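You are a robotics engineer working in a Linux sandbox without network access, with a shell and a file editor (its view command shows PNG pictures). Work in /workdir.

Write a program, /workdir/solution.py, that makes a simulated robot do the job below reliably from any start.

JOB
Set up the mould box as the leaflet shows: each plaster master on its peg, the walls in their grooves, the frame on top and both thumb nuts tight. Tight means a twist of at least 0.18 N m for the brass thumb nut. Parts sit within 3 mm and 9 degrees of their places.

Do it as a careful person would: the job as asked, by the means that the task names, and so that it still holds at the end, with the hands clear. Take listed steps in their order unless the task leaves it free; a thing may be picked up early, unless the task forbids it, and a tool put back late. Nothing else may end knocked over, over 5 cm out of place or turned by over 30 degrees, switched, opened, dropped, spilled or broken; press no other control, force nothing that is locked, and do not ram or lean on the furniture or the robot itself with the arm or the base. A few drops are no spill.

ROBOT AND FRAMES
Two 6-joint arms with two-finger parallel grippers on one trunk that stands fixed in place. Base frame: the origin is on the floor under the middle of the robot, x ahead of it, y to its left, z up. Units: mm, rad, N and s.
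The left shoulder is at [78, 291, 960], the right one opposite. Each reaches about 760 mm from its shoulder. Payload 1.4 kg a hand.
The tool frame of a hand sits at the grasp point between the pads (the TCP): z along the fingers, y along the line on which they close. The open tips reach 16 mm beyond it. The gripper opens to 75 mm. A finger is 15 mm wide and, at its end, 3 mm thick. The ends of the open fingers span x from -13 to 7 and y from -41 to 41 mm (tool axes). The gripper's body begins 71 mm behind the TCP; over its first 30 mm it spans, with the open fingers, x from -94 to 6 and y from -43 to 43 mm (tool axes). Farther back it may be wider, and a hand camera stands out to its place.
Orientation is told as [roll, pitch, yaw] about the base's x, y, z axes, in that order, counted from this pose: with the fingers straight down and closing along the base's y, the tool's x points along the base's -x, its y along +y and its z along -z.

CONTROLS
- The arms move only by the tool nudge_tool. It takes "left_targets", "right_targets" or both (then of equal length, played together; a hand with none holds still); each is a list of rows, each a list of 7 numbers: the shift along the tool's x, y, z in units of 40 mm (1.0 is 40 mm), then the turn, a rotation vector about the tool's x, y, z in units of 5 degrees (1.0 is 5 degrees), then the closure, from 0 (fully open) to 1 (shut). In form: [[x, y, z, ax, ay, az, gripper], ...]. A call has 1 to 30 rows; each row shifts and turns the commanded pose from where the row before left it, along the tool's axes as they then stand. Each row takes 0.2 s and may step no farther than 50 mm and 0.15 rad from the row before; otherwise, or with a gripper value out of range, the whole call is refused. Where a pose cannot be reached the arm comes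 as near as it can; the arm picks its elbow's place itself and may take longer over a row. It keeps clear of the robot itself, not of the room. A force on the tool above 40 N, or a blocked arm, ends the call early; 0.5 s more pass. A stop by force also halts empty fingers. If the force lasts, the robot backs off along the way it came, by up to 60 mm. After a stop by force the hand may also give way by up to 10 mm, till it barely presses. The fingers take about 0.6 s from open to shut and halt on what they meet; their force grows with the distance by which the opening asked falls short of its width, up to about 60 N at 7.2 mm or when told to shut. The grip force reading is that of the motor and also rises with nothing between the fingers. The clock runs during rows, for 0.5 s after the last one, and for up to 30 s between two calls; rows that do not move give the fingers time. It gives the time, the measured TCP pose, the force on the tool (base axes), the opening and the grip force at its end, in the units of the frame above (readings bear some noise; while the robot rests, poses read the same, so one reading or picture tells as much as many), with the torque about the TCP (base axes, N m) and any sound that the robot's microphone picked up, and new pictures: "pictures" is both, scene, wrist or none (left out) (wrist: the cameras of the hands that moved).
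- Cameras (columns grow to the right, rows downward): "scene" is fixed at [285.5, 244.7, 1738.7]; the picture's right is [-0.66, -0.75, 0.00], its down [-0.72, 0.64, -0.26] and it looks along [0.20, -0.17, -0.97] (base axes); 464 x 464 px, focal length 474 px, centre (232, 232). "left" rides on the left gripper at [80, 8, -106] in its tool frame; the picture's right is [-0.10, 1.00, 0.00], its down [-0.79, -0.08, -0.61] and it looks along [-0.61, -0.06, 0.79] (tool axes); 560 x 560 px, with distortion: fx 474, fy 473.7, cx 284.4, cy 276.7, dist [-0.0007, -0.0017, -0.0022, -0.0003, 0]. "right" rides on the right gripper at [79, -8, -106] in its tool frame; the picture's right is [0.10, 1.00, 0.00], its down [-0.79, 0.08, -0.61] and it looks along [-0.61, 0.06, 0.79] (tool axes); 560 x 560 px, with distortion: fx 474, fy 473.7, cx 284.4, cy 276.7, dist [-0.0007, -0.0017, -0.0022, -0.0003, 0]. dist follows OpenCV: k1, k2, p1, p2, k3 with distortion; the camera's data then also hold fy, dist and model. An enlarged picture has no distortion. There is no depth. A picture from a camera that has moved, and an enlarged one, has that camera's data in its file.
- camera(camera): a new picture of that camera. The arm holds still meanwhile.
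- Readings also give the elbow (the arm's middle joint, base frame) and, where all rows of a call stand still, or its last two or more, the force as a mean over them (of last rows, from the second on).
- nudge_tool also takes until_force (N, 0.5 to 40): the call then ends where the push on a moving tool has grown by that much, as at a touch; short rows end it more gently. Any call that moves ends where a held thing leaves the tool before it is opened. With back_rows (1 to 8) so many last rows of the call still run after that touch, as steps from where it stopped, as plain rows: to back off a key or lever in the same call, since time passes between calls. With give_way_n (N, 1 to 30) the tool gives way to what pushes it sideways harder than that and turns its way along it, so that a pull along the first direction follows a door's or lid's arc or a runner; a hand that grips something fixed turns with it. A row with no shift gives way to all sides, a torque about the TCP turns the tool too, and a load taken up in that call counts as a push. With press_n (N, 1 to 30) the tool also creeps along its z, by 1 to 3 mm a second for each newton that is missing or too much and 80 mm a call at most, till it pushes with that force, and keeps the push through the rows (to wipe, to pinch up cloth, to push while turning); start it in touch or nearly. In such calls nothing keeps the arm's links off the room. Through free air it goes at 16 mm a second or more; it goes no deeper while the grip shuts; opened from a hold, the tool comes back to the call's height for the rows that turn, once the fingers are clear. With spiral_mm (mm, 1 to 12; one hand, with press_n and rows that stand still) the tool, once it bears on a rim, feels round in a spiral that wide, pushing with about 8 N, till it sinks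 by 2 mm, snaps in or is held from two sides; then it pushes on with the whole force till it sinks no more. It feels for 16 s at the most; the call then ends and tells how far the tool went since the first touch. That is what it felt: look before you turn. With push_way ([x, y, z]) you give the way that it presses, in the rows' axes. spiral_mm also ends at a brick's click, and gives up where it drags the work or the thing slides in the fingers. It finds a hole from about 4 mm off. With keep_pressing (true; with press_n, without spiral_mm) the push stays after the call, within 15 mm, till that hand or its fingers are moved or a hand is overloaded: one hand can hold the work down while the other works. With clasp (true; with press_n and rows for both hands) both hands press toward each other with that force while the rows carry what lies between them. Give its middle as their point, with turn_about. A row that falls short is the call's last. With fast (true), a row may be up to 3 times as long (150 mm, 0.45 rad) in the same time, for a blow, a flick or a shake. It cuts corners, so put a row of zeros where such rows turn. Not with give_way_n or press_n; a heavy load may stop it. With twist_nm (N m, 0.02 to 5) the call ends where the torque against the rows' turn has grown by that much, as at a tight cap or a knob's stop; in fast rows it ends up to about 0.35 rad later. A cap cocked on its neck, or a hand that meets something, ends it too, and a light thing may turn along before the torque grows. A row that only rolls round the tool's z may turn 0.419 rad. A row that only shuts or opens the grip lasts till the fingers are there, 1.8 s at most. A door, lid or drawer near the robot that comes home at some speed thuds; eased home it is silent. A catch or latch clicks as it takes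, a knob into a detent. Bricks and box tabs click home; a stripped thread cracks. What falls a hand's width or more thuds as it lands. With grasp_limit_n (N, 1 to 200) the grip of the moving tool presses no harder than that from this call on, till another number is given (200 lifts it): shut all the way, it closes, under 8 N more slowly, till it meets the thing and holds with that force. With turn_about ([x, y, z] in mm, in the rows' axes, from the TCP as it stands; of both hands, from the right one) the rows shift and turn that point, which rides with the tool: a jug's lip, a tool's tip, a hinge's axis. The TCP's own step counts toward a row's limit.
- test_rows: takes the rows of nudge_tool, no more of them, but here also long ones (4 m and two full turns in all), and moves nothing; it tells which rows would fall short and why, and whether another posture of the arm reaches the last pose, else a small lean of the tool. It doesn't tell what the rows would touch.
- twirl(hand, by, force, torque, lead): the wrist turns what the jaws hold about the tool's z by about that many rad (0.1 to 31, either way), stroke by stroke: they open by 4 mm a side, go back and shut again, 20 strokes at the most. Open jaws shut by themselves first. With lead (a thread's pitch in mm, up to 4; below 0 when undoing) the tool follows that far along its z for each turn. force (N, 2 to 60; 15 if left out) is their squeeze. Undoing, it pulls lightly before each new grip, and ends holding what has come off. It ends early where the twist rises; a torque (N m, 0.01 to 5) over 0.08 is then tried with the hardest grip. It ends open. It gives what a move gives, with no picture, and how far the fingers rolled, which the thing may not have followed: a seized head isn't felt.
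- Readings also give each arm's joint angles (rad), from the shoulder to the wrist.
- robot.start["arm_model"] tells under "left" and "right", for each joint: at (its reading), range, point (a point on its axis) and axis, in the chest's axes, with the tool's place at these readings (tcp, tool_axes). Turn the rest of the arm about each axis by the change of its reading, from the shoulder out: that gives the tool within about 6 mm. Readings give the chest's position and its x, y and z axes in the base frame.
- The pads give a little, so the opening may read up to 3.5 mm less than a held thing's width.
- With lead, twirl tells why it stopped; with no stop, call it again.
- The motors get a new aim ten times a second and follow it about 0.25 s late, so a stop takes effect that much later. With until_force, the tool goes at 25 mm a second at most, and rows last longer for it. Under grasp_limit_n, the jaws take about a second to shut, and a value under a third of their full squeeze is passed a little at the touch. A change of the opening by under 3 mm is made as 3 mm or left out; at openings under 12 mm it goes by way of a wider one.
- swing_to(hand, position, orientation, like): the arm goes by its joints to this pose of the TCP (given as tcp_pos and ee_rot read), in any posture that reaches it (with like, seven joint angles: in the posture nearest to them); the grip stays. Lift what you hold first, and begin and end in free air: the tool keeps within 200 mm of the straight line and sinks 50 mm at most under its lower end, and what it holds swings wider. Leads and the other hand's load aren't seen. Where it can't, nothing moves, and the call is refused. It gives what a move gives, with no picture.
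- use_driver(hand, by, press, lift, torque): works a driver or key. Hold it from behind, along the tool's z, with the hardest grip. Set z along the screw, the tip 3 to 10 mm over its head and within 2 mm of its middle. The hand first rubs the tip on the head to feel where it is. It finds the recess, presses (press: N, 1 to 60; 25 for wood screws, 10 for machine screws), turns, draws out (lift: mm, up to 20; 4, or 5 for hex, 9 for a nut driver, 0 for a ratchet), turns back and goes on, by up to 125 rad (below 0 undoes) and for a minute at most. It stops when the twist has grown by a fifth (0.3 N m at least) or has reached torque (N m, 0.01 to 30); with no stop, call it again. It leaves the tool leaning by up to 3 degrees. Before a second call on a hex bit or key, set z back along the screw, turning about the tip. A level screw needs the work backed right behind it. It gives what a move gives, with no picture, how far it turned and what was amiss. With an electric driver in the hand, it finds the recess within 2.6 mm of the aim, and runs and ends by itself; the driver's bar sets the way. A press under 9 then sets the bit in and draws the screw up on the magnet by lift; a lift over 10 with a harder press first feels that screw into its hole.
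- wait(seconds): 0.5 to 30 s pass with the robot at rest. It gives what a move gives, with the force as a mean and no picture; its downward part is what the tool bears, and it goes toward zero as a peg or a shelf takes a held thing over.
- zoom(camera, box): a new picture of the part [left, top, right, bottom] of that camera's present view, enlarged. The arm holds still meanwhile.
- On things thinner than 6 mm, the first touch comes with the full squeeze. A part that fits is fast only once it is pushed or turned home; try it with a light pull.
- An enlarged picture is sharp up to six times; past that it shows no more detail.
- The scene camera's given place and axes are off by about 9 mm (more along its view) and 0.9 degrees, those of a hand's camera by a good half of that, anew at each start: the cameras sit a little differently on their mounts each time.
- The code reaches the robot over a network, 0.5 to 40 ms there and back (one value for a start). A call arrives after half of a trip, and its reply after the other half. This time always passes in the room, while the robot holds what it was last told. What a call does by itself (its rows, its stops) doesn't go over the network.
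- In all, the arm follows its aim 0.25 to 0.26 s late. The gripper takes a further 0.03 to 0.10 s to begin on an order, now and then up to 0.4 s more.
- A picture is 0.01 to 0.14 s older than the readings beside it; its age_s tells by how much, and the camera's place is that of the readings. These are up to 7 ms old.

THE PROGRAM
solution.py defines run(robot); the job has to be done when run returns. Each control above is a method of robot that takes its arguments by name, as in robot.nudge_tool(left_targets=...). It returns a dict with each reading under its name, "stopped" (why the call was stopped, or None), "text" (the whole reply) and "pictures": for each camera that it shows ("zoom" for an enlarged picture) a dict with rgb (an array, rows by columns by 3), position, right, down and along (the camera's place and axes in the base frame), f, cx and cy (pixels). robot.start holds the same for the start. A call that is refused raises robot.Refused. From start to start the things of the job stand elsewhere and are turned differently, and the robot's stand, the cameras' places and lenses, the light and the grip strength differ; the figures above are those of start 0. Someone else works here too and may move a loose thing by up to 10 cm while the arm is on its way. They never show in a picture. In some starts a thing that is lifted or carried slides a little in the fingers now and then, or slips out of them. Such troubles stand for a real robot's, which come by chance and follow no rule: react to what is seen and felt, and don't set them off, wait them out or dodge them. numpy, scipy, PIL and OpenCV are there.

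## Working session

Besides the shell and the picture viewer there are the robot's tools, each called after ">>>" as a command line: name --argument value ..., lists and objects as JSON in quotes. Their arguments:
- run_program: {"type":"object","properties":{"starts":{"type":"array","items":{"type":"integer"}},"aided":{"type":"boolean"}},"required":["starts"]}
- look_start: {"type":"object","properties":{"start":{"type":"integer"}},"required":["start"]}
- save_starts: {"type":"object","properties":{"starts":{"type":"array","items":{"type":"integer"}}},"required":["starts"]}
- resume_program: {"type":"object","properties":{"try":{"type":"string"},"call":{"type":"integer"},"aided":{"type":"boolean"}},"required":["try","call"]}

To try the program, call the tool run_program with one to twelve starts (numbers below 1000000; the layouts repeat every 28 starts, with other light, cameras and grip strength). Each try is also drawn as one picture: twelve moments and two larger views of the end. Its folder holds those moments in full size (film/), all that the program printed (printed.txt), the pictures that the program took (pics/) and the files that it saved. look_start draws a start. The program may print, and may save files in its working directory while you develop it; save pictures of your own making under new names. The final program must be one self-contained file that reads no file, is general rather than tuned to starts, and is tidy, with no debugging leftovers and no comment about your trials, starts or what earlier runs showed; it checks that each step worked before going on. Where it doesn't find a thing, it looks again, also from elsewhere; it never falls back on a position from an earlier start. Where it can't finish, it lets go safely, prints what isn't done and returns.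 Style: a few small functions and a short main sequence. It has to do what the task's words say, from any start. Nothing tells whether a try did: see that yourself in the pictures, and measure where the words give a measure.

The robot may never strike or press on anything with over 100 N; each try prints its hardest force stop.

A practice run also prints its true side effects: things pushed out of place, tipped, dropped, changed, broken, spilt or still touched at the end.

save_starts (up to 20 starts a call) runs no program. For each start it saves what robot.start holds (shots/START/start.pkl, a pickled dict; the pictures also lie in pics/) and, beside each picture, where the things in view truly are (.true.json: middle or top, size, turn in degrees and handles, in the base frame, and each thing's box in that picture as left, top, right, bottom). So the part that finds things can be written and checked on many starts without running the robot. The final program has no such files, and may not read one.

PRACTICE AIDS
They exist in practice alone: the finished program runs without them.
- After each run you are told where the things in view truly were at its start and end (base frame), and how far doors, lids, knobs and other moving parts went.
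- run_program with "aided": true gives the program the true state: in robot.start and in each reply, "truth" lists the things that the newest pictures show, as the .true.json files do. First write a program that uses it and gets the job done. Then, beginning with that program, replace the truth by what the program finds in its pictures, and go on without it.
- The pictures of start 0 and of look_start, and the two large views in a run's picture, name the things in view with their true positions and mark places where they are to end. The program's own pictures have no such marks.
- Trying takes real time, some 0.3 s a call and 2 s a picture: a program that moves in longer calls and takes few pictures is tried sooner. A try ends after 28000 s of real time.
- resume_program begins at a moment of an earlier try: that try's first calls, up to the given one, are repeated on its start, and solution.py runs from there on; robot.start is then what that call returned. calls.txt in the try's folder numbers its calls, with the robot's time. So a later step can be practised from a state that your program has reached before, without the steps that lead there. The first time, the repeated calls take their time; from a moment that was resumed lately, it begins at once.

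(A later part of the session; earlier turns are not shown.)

```bash
cd /workdir && cat src/e_find.py src/f_bench.py
```

```text
# ---------------------------------------------------------------- finding things

CELL = 2.0
MAP_X, MAP_Y = np.arange(120, 900, CELL), np.arange(-460, 640, CELL)
MAP = np.stack(np.meshgrid(MAP_X, MAP_Y, indexing="ij"), -1)
ON_TABLE = (20, 20, 0, 0, 0, 0.3)


def slopes(views, shape, z):
    """A map of which way the shape's colour falls off at height z, as complex numbers."""
    points = np.dstack([MAP, np.full(MAP.shape[:2], z)])
    total, weights = 0, 0.02
    for view in views:
        tone = (view.smooth @ shape.colours[-1 if shape.colours is BLUE else 0]).astype("f4")
        pixels = view.project(points)
        level, tone = (cv2.GaussianBlur(view.sample(i, pixels), (0, 0), 0.7) for i in (view.smooth.mean(2), tone))
        gx, gy = np.gradient(tone)
        weight = view.sample(view.clear, pixels) * np.minimum(400 / norm(points - view.T[:3, 3]), 1.2) ** 4
        total = total - weight * (gx + 1j * gy) / (np.hypot(gx, gy) + 0.06 * level + 2)
        weights = weights + weight
    return total / weights


def matches(field, places, outs, turns):
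    """For each cell, how well an outline fits the slopes at its best turn, and that turn."""
    spectrum = fft.fft2(field.astype("c8"))
    best, turned = np.full(field.shape, -1.0), np.zeros(field.shape)
    for turn in turns:
        spots = places * np.exp(1j * turn) / CELL
        kernel = np.zeros(field.shape, "c8")
        np.add.at(kernel, (np.round(spots.real).astype(int), np.round(spots.imag).astype(int)), outs * np.exp(1j * turn))
        score = fft.ifft2(spectrum * fft.fft2(kernel).conj()).real / len(places)
        turned[score > best] = turn
        best = np.maximum(best, score)
    return best, turned


def peaks(score, count, apart):
    score, found = score.copy(), []
    for _ in range(count):
        found.append(np.unravel_index(score.argmax(), score.shape))
        score[norm(MAP - MAP[found[-1]]) < apart] = -1
    return found


def covered(things, margin):
    """The cells near the things' footprints."""
    mask = np.zeros(MAP.shape[:2], bool)
    for shape, T in things:
        mask |= (abs((MAP - T[:2, 3]) @ T[:2, :2]) < shape.size[:2] + margin).all(2)
    return mask


def find_mat(views):
    """The lowest and the highest x and y at which the mat's lines cross."""
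    lines = np.concatenate([view.lines for view in views])
    cells = MAP[::3, ::3].reshape(-1, 2)
    crossed = np.min([cKDTree(lines[lines[:, 2] == k, :2]).query_ball_point(cells, 16, return_length=True)
                      for k in (0, 1)], axis=0)
    label = cv2.connectedComponents((crossed >= 3).reshape(MAP[::3, ::3].shape[:2]).astype("u1"))[1].ravel()
    mat = cells[label == np.bincount(label)[1:].argmax() + 1]
    return np.percentile(mat, [0.5, 99.5], axis=0)


def find_flat(shape, views, foot, allowed, count=1):
    """Poses of things with a flat top whose foot is at a given height."""
    top = shape.edges[~shape.rim]
    turns = np.arange(0, np.pi, 2.5 / shape.size[:2].max())
    score, turned = matches(slopes(views, shape, foot + top[0, 0, 2]), top[:, 0] @ [1, 1j, 0], top[:, 2] @ [1, 1j, 0], turns)
    fits = [fit(shape, flat(*MAP[p], turned[p], foot), views, ON_TABLE) for p in peaks(score * allowed, count + 2, 25)]
    return sorted(fits, key=lambda f: -f[1])[:count]


def find_leaflet(views):
    """The pose of the leaflet's lower edge; its x points into the leaflet."""
    places = 1j * np.arange(-210, 210, 3.0)
    score, turned = matches(slopes(views, PLATE, TABLE + 3), places, -np.ones(len(places)), np.arange(-0.5, 0.5, 0.012))
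    p = peaks(score * (MAP[..., 0] > 500) * (MAP[..., 0] < 890), 1, 0)[0]
    return flat(*MAP[p], turned[p])


def best_turn(shape, T, views, turns, reach=4.0, solids=()):
    return best(fit(shape, T @ flat(0, 0, turn, 0), views, ON_TABLE, reach, solids) for turn in turns)


def nearest_views(views, T, count=3):
    seeing = [v for v in views if v.shows(at(T, CORNERS * [12, 12, 8] + [0, 0, 10])).all()]
    return sorted(seeing, key=lambda v: norm(v.T[:3, 3] - T[:3, 3]))[:count]


def tints(views, T):
    """Which shares of a small thing's face look yellow and blue."""
    points = at(T, np.r_[np.c_[ring(9, 12), np.full(12, 15)], np.c_[ring(13, 12), np.full(12, 8)]])
    red, _, blue = np.concatenate([v.sample(v.smooth, v.project(points)) for v in views] + [np.zeros((1, 3))]).T
    return np.mean(blue < 0.6 * red - 4), np.mean(red < 0.6 * blue - 4)


def find_small(shapes, views, allowed, solids=()):
    """Poses and scores for small things of the given shapes that stand on the table."""
    circle = np.concatenate([ring(r, 40) @ [1, 1j] for r in (9, 11, 13, 15)])
    oval = np.concatenate([np.array(prism(oblong(12 + r, r), 0))[:, (0, 2)] @ [1, 1j, 0] for r in (6, 8, 10)])
    grey, yellow = (slopes(views, shape, TABLE + 11) for shape in (FLOOR, NUT))
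    scores = [matches(field, circle, circle / abs(circle), [0])[0] for field in (grey, yellow)]
    scores.append(matches(grey, *oval.T, np.arange(0, np.pi, 0.2))[0])
    score = cv2.GaussianBlur(np.max(scores, axis=0), (0, 0), 1.5) * allowed
    table = []
    for T in (flat(*MAP[p]) for p in peaks(score, len(shapes) + 4, 26)):
        near = nearest_views(views, T)
        yellow, blue = tints(near, T)
        fits = {s: best_turn(s, T, near, np.arange(0, s.period - 0.01, np.pi / 6), 6, solids) for s in set(shapes)}
        table.append([(fits[s][0], fits[s][1] * (1 - blue) * (1 if (yellow > 0.15) == (s is NUT) else 0.7)) for s in shapes])
    rows, columns = linear_sum_assignment([[-f[1] for f in row] for row in table])
    found = [table[rows[k]][columns[k]][0] for k in np.argsort(columns)]
    return [best_turn(s, T, nearest_views(views, T), np.arange(0, s.period - 0.01, np.pi / 4), 3, solids) for s, T in zip(shapes, found)]


def front_ahead(T, views):
    """The plate's pose, turned so that its white lettering is at -y."""
    strip = np.stack(np.meshgrid(np.arange(-22, 22), np.arange(-57, -47), [PLATE_TOP]), -1).reshape(-1, 3)
    turns, busy = [T, T @ flat(0, 0, np.pi, 0)], []
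    for points in (at(U, strip) for U in turns):
        greys = [v.sample(v.rgb, v.project(points)).mean(-1) for v in views if v.shows(points).all()]
        busy.append(np.median([g.std() / g.mean() for g in greys] or [0.06]))
    return turns[int(np.argmax(busy))]


# ---------------------------------------------------------------- the bench

PALM = [CORNERS * [50, 45, 15] + [-44, 0, -86], CORNERS * [55, 60, 70] + [-40, 0, -171],
        np.array([(x, y, z) for x, z in ((0, -100), (60, -90), (97, -92), (112, -111), (85, -140), (0, -140)) for y in (-32, 32)])]
TRUNK = skin(block(10, 200, 760, 1100, 110), 15)
LEAFLET = np.array([(193 * s, y, 265 * s) for s in np.linspace(0, 1, 30) for y in np.linspace(-214, 214, 37)]
                   + [(193 * s, y, z) for s in np.linspace(0, 1, 14) for z in np.arange(0, 265 * s, 15) for y in (-214, 214)])
ROOM, SEEN, NOWHERE = 640.0, 0.45, flat(-2000, 0)
STANDING = (5, 5, 0, 0, 0, 0.1)
SURVEY = [(260, 110, 990, -1.5, 0), (340, 220, 1020, -1.2, 0.2), (340, 330, 990, -1.2, 0.2), (420, 165, 1020, 0, 0.2),
          (520, 165, 990, 0, 0.4), (520, 385, 990, 0, 0.4), (420, 385, 990, 0.8, 0.2), (260, 275, 990, 1.5, 0),
          (280, 385, 990, 0.4, 0)]


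class Thing:
    """A thing that rides on its base: another thing, a hand, or None for the table."""

    def __init__(self, name, shape, T, base=None):
        self.name, self.shape = name, shape
        self.seat, self.looks, self.turns, self.twist = None, None, 0.0, 0.0
        self.put(T, base)

    def put(self, T, base=None):
        self.base, self.local = base, inv(base.T) @ T if base else T

    @property
    def T(self):
        return self.base.T @ self.local if self.base else self.local


@functools.lru_cache(maxsize=None)
def hand_planes(width):
    return [(hull_planes(s), s.min(0), s.max(0)) for s in PALM + finger_solids(width, np.linspace(-5, -94, 88)[16 - FINGER_Z])]


def clearance(points, T, width, load=None, enough=25.0):
    """The room between the hand at pose T, with a load given as shape and place in the hand, and all around it."""
    palm = at(T, np.concatenate(PALM))
    room = min(enough, palm[:, 2].min() - TABLE + 2, ROOM - abs(palm[:, 1]).max())
    local = at(inv(T), points)
    for planes, low, high in hand_planes(round(width)):
        near = local[((local > low - room) & (local < high + room)).all(1)]
        room = (near @ planes[:, :3].T + planes[:, 3]).max(1).min(initial=room)
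    if load:
        local = at(inv(load[1]), local)
        for middle, half in load[0].boxes:
            room = (abs(local - middle) - half).max(1).min(initial=room)
    return room


class Bench:
    """The arms and what is known of the things on the table."""

    def __init__(self, robot):
        self.arms = self.left, self.right = Arm(robot, "left"), Arm(robot, "right")
        self.things, self.fixed, self.pulled = [Thing(name, shape, NOWHERE) for name, shape in KINDS], TRUNK, 0.0
        self.plate, self.holder, self.rest, self.frame = self.things[:4]
        self.station_cost = 0.0
        for wall, y in zip(self.all_of(LONG_WALL, SHORT_WALL), SLOTS):
            wall.put(NOWHERE @ flat(0, y, 0, SLOT_FLOOR), self.holder)
        for arm in self.arms:
            arm.error[6:8] = self.left.error[6:8]
            arm.place_view(View(robot.start["pictures"][arm.name]))
            arm.ease()

    def other(self, arm):
        return self.right if arm is self.left else self.left

    def all_of(self, *shapes):
        return [t for t in self.things if t.shape in shapes]

    def loose(self):
        return [t for t in self.things if t.seat is None]

    def small(self):
        return [t for t in self.loose() if t.shape in SMALL_SHAPES]

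    def open_seats(self):
        return [(shape, seat) for shape, seat in SEATS if not any(t.seat is seat for t in self.things)]

    def riders(self, body):
        return [t for t in self.things if t.base is body]

    def load(self, arm):
        return next((t for t in self.things if t.base is arm), None)

    def points(self, *without):
        """Points on all that a hand must keep clear of."""
        return np.concatenate([self.fixed] + [at(t.T, t.shape.skin) for t in self.things if t not in without])

    def solids(self, *without):
        """What may hide edges or stand too close to them."""
        return [box_planes(t.T, box + [[0, 0, 0], [1, 1, 0]]) for t in self.things if t not in without for box in t.shape.boxes]

    def fit(self, thing, T, views, spread, reach):
        """Fits a thing from a guess at its pose; the holder is fitted with the walls in it."""
        about = thing.base.T @ pose(PAD) if thing.base in self.arms else None
        was = thing.local
        thing.put(T, thing.base)
        riders = [(t.shape, t.local, self.solids(t)) for t in self.riders(thing) if thing is self.holder]
        found = fit(thing.shape, T, views, spread, reach, self.solids(thing), about, riders)
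        thing.local = was
        return found

    def park(self, arm):
        home = downward((240, 380 * arm.side, 960), 0)
        if norm(gap(arm.tool, home)[:3]) > 30:
            self.carry(arm, home)

    def carry(self, arm, T):
        """Takes the hand to pose T over everything, no higher than it must."""
        load = self.load(arm)
        points, start = self.points(load), arm.tool
        lowest = TABLE + 32 + (start[2, 3] - load.T[2, 3] if load else 16)
        load = load and (load.shape, load.local)
        for height in np.arange(max(min(start[2, 3], T[2, 3]), lowest), 1030, 12):
            ends = [raised(U, max(height - U[2, 3], 0)) for U in (start, T)]
            poses = [arm.true_pose(q) for q in arm.arc(ends[1], ends[0], fine=3)]
            rooms = [clearance(points, U, arm.width, load) for U in [ends[0], *poses]]
            if min(rooms) >= (min(14, rooms[0] - 2, rooms[-1] - 2) if min(rooms[0], rooms[-1]) > 8 else 14):
                break
        path = (arm.line(ends[0]) if height > start[2, 3] else []) + arm.arc(ends[1], ends[0])
        arm.follow(path + (arm.line(T, ends[1]) if height > T[2, 3] else []))
        arm.ease()
        expect(norm(gap(arm.tool, T)[:3]) < 35, f"the {arm.name} hand fell short")
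        note(arm.name, "carry", T[:3, 3].round(), "h", height, "room", min(rooms), "miss", gap(arm.tool, T)[:3])  #dbg

    def look_round(self, arm):
        """Pictures of this arm's half of the table."""
        self.park(self.other(arm))
        load, views = self.load(arm), []
        if not load:
            arm.grip(JAW)
        for x, y, z, yaw, lean in SURVEY:
            self.carry(arm, downward((x, y * arm.side, z), yaw * arm.side, lean))
            views.append(arm.look())
            if load:
                views[-1].hide_hand(arm.mount, arm.width, [at(load.local, b[0] + (b[1] + 3) * CORNERS) for b in load.shape.boxes])
        if not load:
            arm.calibrate(views)
        return views

    def free_cells(self, *without):
        """Where on the map a thing may stand that hasn't been found."""
        cells = ((MAP > self.mat[0] - 8) & (MAP < self.mat[1] + [100, 8])).all(2)
        cells &= (abs((MAP - self.leaflet[:2, 3]) @ self.leaflet[:2, :2] - [200, 0]) > [205, 225]).any(2)
        return cells & ~covered([(t.shape, t.T) for t in self.things if t not in without], 6)

    def survey(self):
        """Looks over the whole table and finds the things that are not where they were."""
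        self.find(self.look_round(self.left) + self.look_round(self.right))

    def find(self, views):
        self.mat, self.leaflet = find_mat(views), find_leaflet(views)
        self.fixed = np.r_[TRUNK, at(self.leaflet, LEAFLET)]
        T = front_ahead(find_flat(PLATE, views, TABLE, self.free_cells(*self.things))[0][0], views)
        flipped = self.riders(self.plate) and T[:3, 0] @ self.plate.T[:3, 0] < 0
        self.confirm(self.plate, views, [T @ flat(0, 0, np.pi, 0) if flipped else T])
        for thing in (t for t in self.loose() if t.base is self.plate):
            seat = self.open_seats()[0][1]
            if self.confirm(thing, views) and norm(gap(seat, thing.local)[:3]) < 2.5:
                thing.seat = seat
        if self.frame.seat is None and self.frame.base not in self.arms:
            self.find_frame(views)
        if self.riders(self.holder):
            self.find_holder(views)
        for shape in (LONG_WALL, SHORT_WALL):
            walls = self.missing(views, shape)
            for wall, (T, _) in zip(walls, walls and find_flat(shape, views, TABLE, self.free_cells(*self.small()), len(walls))):
                wall.put(T)
        small = self.missing(views, *SMALL_SHAPES)
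        for thing, (T, _) in zip(small, small and find_small([t.shape for t in small], views, self.free_cells(), self.solids())):
            thing.put(T)
            note(" found", thing.name, _, versus(thing))  #dbg

    def confirm(self, thing, views, guesses=()):
        """Puts a thing where it fits best, of its old place and the guesses, and tells whether it shows there."""
        T, score = best(self.fit(thing, T, nearest_views(views, T), STANDING, 4) for T in [thing.T, *guesses])
        note(" there?", thing.name, gap(thing.T, T)[:3], score)  #dbg
        if score > SEEN:
            thing.put(T, thing.base)
        return score > SEEN

    def find_frame(self, views):
        cells = self.free_cells(self.rest, *self.loose())
        cells &= ~covered([(PLATE, self.plate.T)], 6)
        if not self.confirm(self.frame, views, [find_flat(FRAME, views, TABLE + z, cells)[0][0] for z in (REST_TOP, 0)]):
            self.frame.put(NOWHERE)
        elif self.frame.base is None and self.frame.T[2, 3] > TABLE + 7:
            self.rest.put(levelled(self.frame.T, TABLE))

    def find_holder(self, views):
        """Finds the holder by the walls that stand in it."""
        walls = self.riders(self.holder)
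        kin = [wall for wall in walls if wall.shape is walls[0].shape]
        found = find_flat(kin[0].shape, views, TABLE + SLOT_FLOOR, self.free_cells(self.holder, *walls, *self.small()), len(kin))
        guesses = [T @ flat(0, 0, turn, 0) @ inv(wall.local) for T, _ in found for turn in (0, np.pi) for wall in kin]
        self.confirm(self.holder, views, [T for T in guesses if T[:3, 1] @ T[:3, 3] > 0])

    def missing(self, views, *shapes):
        """The loose things of these shapes that have to be sought on the table."""
        lost = [t for t in self.loose() if t.shape in shapes and t.base not in self.arms and not (t.base and self.confirm(t, views))]
        for thing in lost:
            thing.put(NOWHERE)
        return lost
```

```bash
cd /workdir && cat src/g_plan.py src/i_main.py src/dbg.py
```

```text
# ---------------------------------------------------------------- grips and plans

Grip = collections.namedtuple("Grip", "T held width extra cost")
Plan = collections.namedtuple("Plan", "cost thing arm grip start goal")
TIPS = np.array([(6, 0, 16), (-5, 0, 16), (-11, 0, 10), (-19, 0, 0)])
PAD = np.array([-1, 0, 10])
RELEASE, MARGIN, HOPELESS = 6.0, 15.0, 20.0
SEATS = [(WALL_BLOCK, flat(-26, 17, 0, PLATE_TOP)), (DOUBLE_STEP, flat(28, 15, 0, PLATE_TOP)),
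         (COLUMN, flat(24, -19, 0, PLATE_TOP)), (FLOOR, flat(-28, -16, 0, PLATE_TOP)),
         (LONG_WALL, flat(0, 39, 0, GROOVE_FLOOR)), (LONG_WALL, flat(0, -39, np.pi, GROOVE_FLOOR)),
         (SHORT_WALL, flat(-59, 0, np.pi / 2, GROOVE_FLOOR)), (SHORT_WALL, flat(59, 0, np.pi / 2, GROOVE_FLOOR)),
         (FRAME, flat(0, 0, 0, WALL_TOP)), *[(NUT, flat(x, 0, 0, FRAME_TOP + THREAD)) for x in (-STUD_X, STUD_X)]]


def grip(point, yaw, width, lean=0.0, cost=0.0, extra=20.0, skew=0.0, short=0.0):
    """A tool pose on a thing: the pads' middle is over the point and their lowest corner is at its height.

    To reach farther the pads may stop short of the point, or come askew and turn the thing as they shut.
    """
    R = downward((0, 0, 0), 0, lean)[:3, :3]
    held = flat(*point[:2], yaw, point[2]) @ pose((-short - R[0] @ PAD, 0, -(TIPS @ R[2]).min()), R)
    return Grip(flat(0, 0, skew, 0) @ held, held, width, extra, cost + 2 * abs(lean) + 6 * abs(skew) + short / 3)


def small_grips(sides, low, high, fetching):
    grips = [grip((0, 0, low), yaw, width, lean, cost) for yaw, width, cost in sides
             for lean in ([0, -0.25, 0.25, 0.45, 0.62, 0.72] if fetching else [0])]
    return grips + [grip((0, 0, high), yaw, width, lean, cost + 1, 30, skew, short) for yaw, width, cost in sides * fetching
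                    for lean in (0.62, 0.72, 0.8, 0.87, 0.91, 0.95) for skew in (0, -0.25, 0.25) for short in (0, 2)]


def all_grips(fetching):
    """For each shape, its grips apart from those that its symmetry gives."""
    quarter, both = np.pi / 2, (0, np.pi)
    return {WALL_BLOCK: small_grips([(0, 13, 0), (quarter, 38, 0.5)], 4, 9, fetching),
            DOUBLE_STEP: small_grips([(k * quarter, 25, 0.3 * (1 - k % 2)) for k in range(4)], 3, 4, fetching),
            COLUMN: small_grips([(0, 21, 0)], 6, 14, fetching),
            FLOOR: small_grips([(0, 25, 0)], 3, 4, fetching),
            NUT: small_grips([(0, 27, 0)], 5, 7, fetching),
            LONG_WALL: [grip((5, 0, 26), np.pi, 6), grip((-5, 0, 26), 0, 6)],
            SHORT_WALL: [grip((0, 0, 28), 0, 6)],
            FRAME: [grip((0, 39.5, z), yaw, 13, 0, 2 * (z > 0)) for yaw in both for z in (-9, 1)]
            + [grip((72.5, 0, -4), quarter + yaw, 39, lean, 4) for yaw in both for lean in (0.3, 0.45, 0.6)],
            PLATE: [grip((x, 52.25 * s, 9.5), yaw, 19.5, 0, abs(x) / 50, 4.5) for x in (-45, 0, 45) for s in (1, -1) for yaw in both]
            + [grip((80.25 * s, 0, 9.5), quarter + yaw, 35.5, 0, 1, 4.5) for s in (1, -1) for yaw in both]}


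SEATING_GRIPS, FETCHING_GRIPS = all_grips(False), all_grips(True)
TOP_GRIPS = {LONG_WALL: [grip((0, 0, 36), yaw, 6, extra=24) for yaw in (0, np.pi)], SHORT_WALL: [grip((0, 0, 36), 0, 6)]}


def turns(shape):
    """The turns that leave a shape as it is."""
    return flat(0, 0, np.arange(0, 2 * np.pi - 0.01, shape.period), 0)


def reach_cost(arm, T, margin=0.0):
    """What it costs to come down to tool poses: more near the end of the reach, and hopeless beyond it."""
    slack = np.minimum(arm.slack(T), arm.slack(raised(T, 50)) + 6) - margin
    return np.where(slack > 0, 4 * np.exp(-abs(slack) / 12) + 4 * np.exp(-abs(slack) / 4), HOPELESS - slack / 3)


def least_reach_cost(arm, shape, T, g, margin=0.0):
    return np.min([reach_cost(arm, T @ turn @ g.T, margin) for turn in turns(shape)], axis=0)


def room_above(points, T, width):
    return min(clearance(points, raised(T, dz), width, enough=12) for dz in (0, 25, 60))


def effort(arm, T, width, points):
    """The cost of coming down to a tool pose among other things."""
    cost = float(reach_cost(arm, T))
    if cost >= HOPELESS:
        return cost
    room = room_above(points, T, width) if at(T, TIPS)[:, 2].min() > TABLE else 0
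    return cost + (8 * np.exp(-room / 3) if room > 1.5 else HOPELESS)


def easiest(arm, shape, T, held, width, points):
    """The cost and the pose of the like-looking turn of pose T that is easiest for a grip."""
    return min(((effort(arm, T @ turn @ held, width, points), T @ turn) for turn in turns(shape)), key=lambda o: o[0])


def ways(bench, thing, T, grips, extra=12.0, without=()):
    """For each arm and grip, the cost of holding a thing at pose T, and the turn of T to take."""
    points = bench.points(thing, *without)
    for arm, g in itertools.product(bench.arms, grips[thing.shape]):
        cost, U = easiest(arm, thing.shape, T, g.T, g.width + min(g.extra, extra), points)
        yield Plan(cost + g.cost, thing, arm, g, U, U)


def cheapest(plans):
    return min(plans, key=lambda plan: plan.cost, default=Plan(np.inf, *[None] * 5))


def direct_plan(bench, thing, goal):
    """The cheapest way to take a thing to a goal in one grip."""
    pairs = zip(ways(bench, thing, thing.T, SEATING_GRIPS), ways(bench, thing, goal, SEATING_GRIPS, RELEASE))
    return cheapest(pick._replace(cost=pick.cost + place.cost, goal=place.goal) for pick, place in pairs)


def relay_plan(bench, thing, goal, keep_clear=(), picks=None):
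    """The cheapest way to take a thing to a free spot from which it can go to the goal in one grip."""
    radius, points = norm(thing.shape.size[:2]), bench.points(thing)
    taken = [(t.shape, t.T) for t in bench.things if t is not thing] + [(HOLDER, handy_holder(bench)), *keep_clear]
    free = ~covered(taken, radius + 18)
    free &= (MAP[..., 0] > bench.mat[0, 0] + radius + 5) & (MAP[..., 0] < 540) & (abs(MAP[..., 1]) < 400)
    x, y = MAP[::8, ::8][free[::8, ::8]].T
    spots = flat(x[:, None], y[:, None], np.arange(0, 2 * np.pi, np.pi / 9)).reshape(-1, 4, 4)
    crowded = cKDTree(points[:, :2]).query(spots[:, :2, 3])[0] - radius
    onward = np.min([way.cost + least_reach_cost(way.arm, thing.shape, spots, way.grip, MARGIN)
                     for way in ways(bench, thing, goal, SEATING_GRIPS, RELEASE)], axis=0)
    onward += norm(spots[:, :2, 3] - thing.T[:2, 3]) / 200 + 12 * np.exp(-crowded / 12)
    plans = []
    for pick in picks or sorted(ways(bench, thing, thing.T, FETCHING_GRIPS), key=lambda way: way.cost)[:6]:
        tools = spots @ pick.grip.held
        costs = onward + reach_cost(pick.arm, tools) + abs(wrap(yaw_of(spots) - yaw_of(pick.start))) / 3
        for k in np.argsort(costs)[:400:10]:
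            put = effort(pick.arm, tools[k], pick.grip.width + RELEASE, points)
            if max(put, pick.cost) < HOPELESS:
                plans.append(pick._replace(cost=pick.cost + costs[k] + put, goal=spots[k]))
    return cheapest(plans)


def held_plan(bench, arm, goal):
    """The way to take what a hand holds to a goal in the grip that it has."""
    thing = bench.load(arm)
    g = Grip(inv(thing.local), inv(thing.local), thing.width, 0, 0)
    cost, U = easiest(arm, thing.shape, goal, g.T, g.width + RELEASE, bench.points(thing))
    return Plan(cost, thing, arm, g, thing.T, U)


def slides(start, goals, count=9):
    """Level poses along the way from a start to each goal."""
    share = np.linspace(0, 1, count)
    x, y, z = np.moveaxis(start[:3, 3] + share[:, None] * (goals[..., None, :3, 3] - start[:3, 3]), -1, 0)
    return flat(x, y, yaw_of(start) + share * wrap(yaw_of(goals) - yaw_of(start))[..., None], z)


def room_beside(shape, poses, points):
    """How far points lie outside a shape's footprint, for each pose and point."""
    local = (points[:, :2] - poses[..., None, :2, 3]) @ poses[..., :2, :2]
    return (abs(local) - shape.size[:2]).max(-1)


def drag_plan(bench, body, handle, goals, costs):
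    """The best way to slide a body by a handle to one of the goals, and the small things that are in its way."""
    small, riders = bench.small(), [body, *bench.riders(body)]
    big = bench.points(*small, *riders)
    big = np.unique(big[big[:, 2] < TABLE + 25, :2] // 12, axis=0) * 12 + 6
    paths = slides(body.T, goals)
    room = np.array([room_beside(body.shape, path, big).min(-1, initial=99) for path in paths])
    costs = costs + 500 * (room.min(1) < np.minimum(room[:, 0] - 2, 14)) + 4 * np.exp(-room[:, -1] / 12)
    swept = room_beside(body.shape, paths, np.array([t.T[:3, 3] for t in small]).reshape(-1, 3)).min(1)
    swept = swept < [norm(t.shape.size[:2]) + 13 for t in small]
    plans, points = [], bench.points(*small, *riders)
    for way in ways(bench, handle, handle.T, SEATING_GRIPS, without=small):
        tools = paths @ inv(body.T) @ way.start @ way.grip.T
        reach = reach_cost(way.arm, tools).max(1)
        total = way.cost + costs + reach + 1.5 * swept.sum(1) + 1e3 * (np.maximum(reach, way.cost) >= HOPELESS)
        k = total.argmin()
        if total[k] < 1e3 and room[k].min() > min(room[k, 0] - 2, 8) and min(room_above(points, T, way.grip.width + RELEASE) for T in tools[k, 1:]) > 6:
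            plans.append((way._replace(cost=total[k], goal=goals[k]), list(itertools.compress(small, swept[k]))))
    return min(plans, key=lambda plan: plan[0].cost, default=(cheapest([]), []))


def holder_too_far(bench):
    """By how much the holder stands farther off than is handy."""
    distance = min(norm(bench.holder.T[:2, 3] - (50, 300 * arm.side)) for arm in bench.arms)
    return max(distance - 395, 0) if len(bench.riders(bench.holder)) > 1 else 0


def handy_holder(bench):
    return bench.holder.T @ flat(0, -holder_too_far(bench), 0, 0)


def stroke_share(arm, nuts, margin):
    """Which share of a full turn the hand can make round nuts at these poses."""
    return np.mean([arm.slack(raised(nuts @ turn @ SEATING_GRIPS[NUT][0].T, 15)) > margin for turn in turns(NUT)], axis=0)


def seating_cost(bench, plates, margin=0.0):
    """For poses of the plate, what it costs to bring the parts that are not yet on it to their seats."""
    total = 0
    if holder_too_far(bench) > 25:
        total = 12.0 * (room_beside(PLATE, plates, at(handy_holder(bench), HOLDER.skin[::7])).min(-1) < margin + 5)
    for shape, seat in bench.open_seats():
        thing = next(t for t in bench.loose() if t.shape is shape)
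        start = handy_holder(bench) @ thing.local if thing.base is bench.holder else thing.T
        relay = 3 if shape in SMALL_SHAPES else np.inf
        total += np.min([min(least_reach_cost(arm, shape, start, g), relay) + g.cost
                         + least_reach_cost(arm, shape, plates @ seat, g, margin) for arm in bench.arms for g in SEATING_GRIPS[shape]], axis=0)
        if shape is NUT:
            total += 25 * np.maximum(0.58 - np.max([stroke_share(arm, plates @ seat, margin) for arm in bench.arms], axis=0), 0)
    return total


def station_plan(bench):
    """How to slide the plate to where the hands reach all its seats well."""
    T = bench.plate.T
    x, y, turn = (a.ravel() for a in np.meshgrid(np.arange(320, 520, 20), np.arange(-20, 180, 20), np.arange(-6, 7) * 0.22))
    goals = flat(x, y, yaw_of(T) + turn)[x > bench.mat[0, 0] + 80]
    moved = norm(goals[:, :2, 3] - T[:2, 3]) / 150 + abs(wrap(yaw_of(goals) - yaw_of(T)))
    return drag_plan(bench, bench.plate, bench.plate, goals, seating_cost(bench, goals, MARGIN) + moved)


def holder_plan(bench, distance):
    """How to slide the holder along its length by about a distance, by the nearest short wall in it."""
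    holder, shifts = bench.holder, distance * np.linspace(0.5, 1, 11)
    handle = min(bench.riders(holder), key=lambda t: t.local[1, 3])
    return drag_plan(bench, holder, handle, holder.T @ flat(0, shifts, 0, 0), abs(shifts - distance) / 2)


# ---------------------------------------------------------------- the job

MOST_TROUBLES = 12


def relay(bench, plan):
    expect(plan.arm, "a part is out of reach", Lost)
    pick(bench, plan)
    put_down(bench, plan)


def drag(bench, body, planner, plate=None):
    """Takes the small things out of a body's way and slides it."""
    plan, in_the_way = planner()
    for _ in range(6):
        if in_the_way:
            thing = min(in_the_way, key=lambda t: t.T[0, 3])
            seat = next(seat for shape, seat in bench.open_seats() if shape is thing.shape)
            goal = (plan.goal if body is bench.plate else bench.plate.T) @ seat
            relay(bench, relay_plan(bench, thing, goal, [(body.shape, T) for T in slides(body.T, plan.goal)]))
            plan, in_the_way = planner()
    expect(plan.arm and not in_the_way, f"the {body.name} can't be moved")
    slide(bench, plan, body)


def slide_holder(bench, distance):
    before = bench.holder.T
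    drag(bench, bench.holder, lambda: holder_plan(bench, distance))
    bench.pulled -= (inv(before) @ bench.holder.T)[1, 3]


def bring_plate(bench):
    """Slides the plate to where the hands reach it well, unless it stands there."""
    for _ in range(3):
        cost = seating_cost(bench, bench.plate.T, MARGIN / 2)
        if cost < bench.station_cost + 3 or cost < station_plan(bench)[0].cost + 0.5:
            bench.station_cost = min(cost, HOPELESS / 2)
            return
        drag(bench, bench.plate, lambda: station_plan(bench))


def fetch(bench, shape, seat):
    """Brings a part of this shape within reach of one grip from its seat, and returns that plan."""
    parts = [t for t in bench.loose() if t.shape is shape]
    if shape is SHORT_WALL and len(parts) == 1 and parts[0].base is bench.holder and bench.pulled > 15:
        slide_holder(bench, bench.pulled)
    if shape is SHORT_WALL and bench.pulled > 15:
        parts = [max(parts, key=lambda t: t.T[0, 3])]
    for _ in range(3):
        plan = cheapest(direct_plan(bench, t, bench.plate.T @ seat) for t in parts)
        if plan.cost < (5 if shape in SMALL_SHAPES else HOPELESS if shape is FRAME else 10):
            break
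        detour = relay_plan(bench, plan.thing, bench.plate.T @ seat)
        if holder_too_far(bench) > 25 and (plan.thing.base is bench.holder or plan.cost > HOPELESS and not detour.arm):
            slide_holder(bench, -holder_too_far(bench))
        elif plan.cost > HOPELESS or shape in SMALL_SHAPES and detour.cost < plan.cost:
            relay(bench, detour)
        else:
            break
    plan = cheapest(direct_plan(bench, t, bench.plate.T @ seat) for t in parts)
    expect(plan.cost < HOPELESS, f"the {plan.thing.name} is out of reach")
    return plan


def clear_hand(bench, arm, keep_load):
    """Lifts a hand out of whatever it was doing; a load that it may not keep is stood on the table."""
    thing = bench.load(arm)
    if thing and arm.width < thing.width - 3:
        thing.put(NOWHERE)
    if not bench.load(arm) and arm.width < JAW - 2:
        arm.ease()
        arm.grip(min(arm.width + 12, JAW))
    arm.go(raised(arm.tool, max(TABLE + 130 - arm.tool[2, 3], 0)), 14)
    if bench.load(arm) and not keep_load:
        goal = bench.plate.T @ next(seat for shape, seat in bench.open_seats() if shape is thing.shape)
        plan = relay_plan(bench, thing, goal, picks=[held_plan(bench, arm, goal)._replace(cost=0)])
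        if thing is bench.frame:
            plan = cheapest([plan, held_plan(bench, arm, raised(bench.rest.T, REST_TOP))])
        expect(plan.arm, f"there is no room to stand the {thing.name}")
        put_down(bench, plan)


def fill_seat(bench, shape, seat):
    """Seats the part that a hand still holds, or else fetches one."""
    for arm in filter(bench.load, bench.arms):
        plan = held_plan(bench, arm, bench.plate.T @ seat)
        if plan.thing.shape is shape and plan.cost < HOPELESS:
            return seat_part(bench, plan, seat)
        clear_hand(bench, arm, False)
    if not any(t.shape is LONG_WALL for t in bench.riders(bench.plate)):
        bring_plate(bench)
    plan = fetch(bench, shape, seat)
    pick(bench, plan)
    checkpoint(bench, "picked " + plan.thing.name)  #dbg
    seat_part(bench, plan, seat)


def assemble(bench):
    """Fills the seats in the leaflet's order and tightens the nuts."""
    while bench.open_seats():
        fill_seat(bench, *bench.open_seats()[0])
        checkpoint(bench, "seated")  #dbg
    tighten(bench)


def work(bench, lost=True):
    """Assembles the box, beginning with a look round, and looks round again whenever a thing is lost."""
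    failed_at = []
    while len(failed_at) < MOST_TROUBLES:
        try:
            for arm in bench.arms if failed_at else ():
                clear_hand(bench, arm, failed_at.count(failed_at[-1]) % 2)
            if lost:
                bench.survey()
                checkpoint(bench, "survey")  #dbg
            if bench.frame.seat is None and not any(map(bench.load, bench.arms)):
                keep_upright(bench, None)
            return assemble(bench)
        except (Trouble, bench.left.robot.Refused) as trouble:
            note("TROUBLE", str(trouble))  #dbg
            checkpoint(bench, "trouble")  #dbg
            print(f"Trying again: {trouble}.")
            failed_at.append(len(bench.open_seats()))
            lost = isinstance(trouble, Lost) or failed_at.count(failed_at[-1]) > 1


def finish(bench):
    """Takes the hands away and tells what isn't done."""
    for arm in bench.arms:
        with contextlib.suppress(Trouble, arm.robot.Refused):
            clear_hand(bench, arm, False)
            bench.park(arm)
    undone = [f"the {t.name} is not in its place" for t in bench.loose() if any(t.shape is shape for shape, _ in SEATS)]
    undone += ["a thumb nut is not tight" for nut in bench.all_of(NUT) if nut.twist < TIGHT]
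    print("Not done: " + "; ".join(undone) + "." if undone else "The mould box is set up.")


def run(robot):
    robot = Spy(robot)  #dbg
    bench = Bench(robot)
    work(bench)
    finish(bench)
    note("END", robot.t)  #dbg
import pickle, time
np.set_printoptions(precision=1, suppress=True, linewidth=220)
_LOG = open("log.txt", "w")
_V = []
_MOVES = []
_ROBOT = []
def note(*a):
    f = lambda x: round(float(x), 2) if isinstance(x, (float, np.floating)) else "(" + ",".join("%g" % (round(float(v), 1) + 0) for v in x) + ")" if isinstance(x, np.ndarray) and x.ndim == 1 else x
    print("%d" % _ROBOT[0].calls if _ROBOT else "", *map(f, a), file=_LOG, flush=True)
def keep_view(arm, view, before, found):
    n = len(_V); _V.append(1); view.n = n
    cv2.imwrite(f"v{n:03d}.png", view.rgb[:, :, ::-1])
    pickle.dump(dict(K=view.K, dist=view.dist, T=view.T, name=arm.name, q=arm.q, width=arm.width, tool=arm.tool, mount=arm.mount, told=arm.told,
                     found=found is not None, truth=_ROBOT[0].truth if _ROBOT else None), open(f"v{n:03d}.pkl", "wb"))
    g = gap(before, view.T)
    if view.f < 500: note(" VIEW", n, "" if found else "NOGRID", gap(before @ inv(arm.mount), arm.tool)[:3])
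class Spy:
    def __init__(s, robot):
        s.robot, s.calls, s.t, s.start, s.Refused = robot, 0, robot.start["t"], robot.start, robot.Refused
        s.truth = robot.start.get("truth"); _ROBOT[:] = [s]
    def __getattr__(s, name):
        def call(**k):
            r = getattr(s.robot, name)(**k); s.calls += 1; s.t = r.get("t", s.t)
            if r.get("truth") and r.get("pictures"): s.truth = r["truth"]
            odd = [l for l in r["text"].split("\n") if not l.startswith(("left_", "right_", "t:", "chest", "head pan", "truth", "stops so far")) and "joints allow" not in l]
            if name not in ("camera", "zoom") and (odd or r.get("stopped")): note("TEXT", name, odd)
            return r
        return call
def truly(name, k=0):
    t = [t for t in _ROBOT[0].truth or [] if name in t["name"]]
    return t[k] if len(t) > k else None

import os, sys
def save(b, name):
    shapes = {id(v): k for k, v in globals().items() if isinstance(v, Shape)}
    ref = lambda o: None if o is None else o.name if isinstance(o, Arm) else b.things.index(o)
    st = dict(arms=[{k: v for k, v in a.__dict__.items() if k != "robot"} for a in b.arms],
              things=[(t.name, shapes[id(t.shape)], t.local, ref(t.base), {k: v for k, v in t.__dict__.items() if k not in ("name", "shape", "local", "base")}) for t in b.things],
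              rest={k: v for k, v in b.__dict__.items() if isinstance(v, (np.ndarray, float))}, named={k: b.things.index(v) for k, v in b.__dict__.items() if isinstance(v, Thing)}, calls=_ROBOT[0].calls)
    pickle.dump(st, open(f"ck_{_ROBOT[0].calls}.pkl", "wb")); note("CHECKPOINT", name); pickle.dump(_MOVES, open("moves.pkl", "wb"))
def restore(robot, path):
    st = pickle.load(open(path, "rb")); b = Bench.__new__(Bench); b.arms = []
    for d in st["arms"]:
        a = Arm.__new__(Arm); a.failed = []; a.lead, a.kick, a.idle_twists = 0.8 * STICTION, STICTION.copy(), [0.12]; a.__dict__.update(d); a.robot = robot; b.arms.append(a)
    b.arms = b.left, b.right = tuple(b.arms); b.pulled = 0.0; b.__dict__.update(st["rest"])
    b.things = [Thing(n, globals()[s], T) for n, s, T, _, _ in st["things"]]
    for t, (*_, r, extra) in zip(b.things, st["things"]):
        t.base = None if r is None else getattr(b, r) if isinstance(r, str) else b.things[r]; t.__dict__.update(extra)
        if t.seat is not None: t.seat = next(s for sh, s in SEATS if sh is t.shape and np.allclose(s[:2], t.seat[:2]))
    for k, i in st["named"].items(): setattr(b, k, b.things[i])
    if robot: robot.calls = st["calls"]
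    return b
def show(view, items, solids=()):
    pickle.dump([([k for k, v in globals().items() if v is sh][0], T, visible_edges(sh, T, view, solids)) for sh, T in items], open(f"o{view.n:03d}_{len(os.listdir('.'))}.pkl", "wb"))
def versus(thing):
    key = {"plate": "plate", "long wall": "long mould", "short wall": "short mould", "column": "column", "frame": "clamping"}.get(thing.name, thing.name)
    c = [t for t in _ROBOT[0].truth or [] if key in t["name"] and "centre" in t]
    if not c: return "-"
    mid = at(thing.T, [0, 0, thing.shape.size[2] / 2]) - [-12.3, 15.3, 0]
    t = min(c, key=lambda t: norm(mid - t["centre"]))
    return "T[%.1f,%.1f,%.1f y%.0f t%s]" % (*(mid - t["centre"]), np.degrees(wrap(yaw_of(thing.T) - np.radians(t.get("yaw", 0)), thing.shape.period)), t.get("tilt"))
def here(): return os.getcwd().split("start")[-1].split("_")[0]
def checkpoint(b,name): save(b,name)
def nutline(b,arm,thing,turned,tag):
    if not _ROBOT[0].truth: return
    t=min([t for t in _ROBOT[0].truth if 'nut' in t['name']],key=lambda t:norm(np.subtract(t['centre'],at(b.plate.T@turned,[0,0,7]))));p=truly('plate')
    note(tag,'nut',t['centre'],t['yaw'],'tilt',t['tilt'],t['foot_top_z'],'plate',p and (p['centre'][:2],p['yaw']),'tool',gap(b.plate.T@turned,arm.tool)[:3],'q5',arm.q[5],'F',arm.push[:3],'Mz %.2f'%arm.push[5],'t',_ROBOT[0].t)
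```

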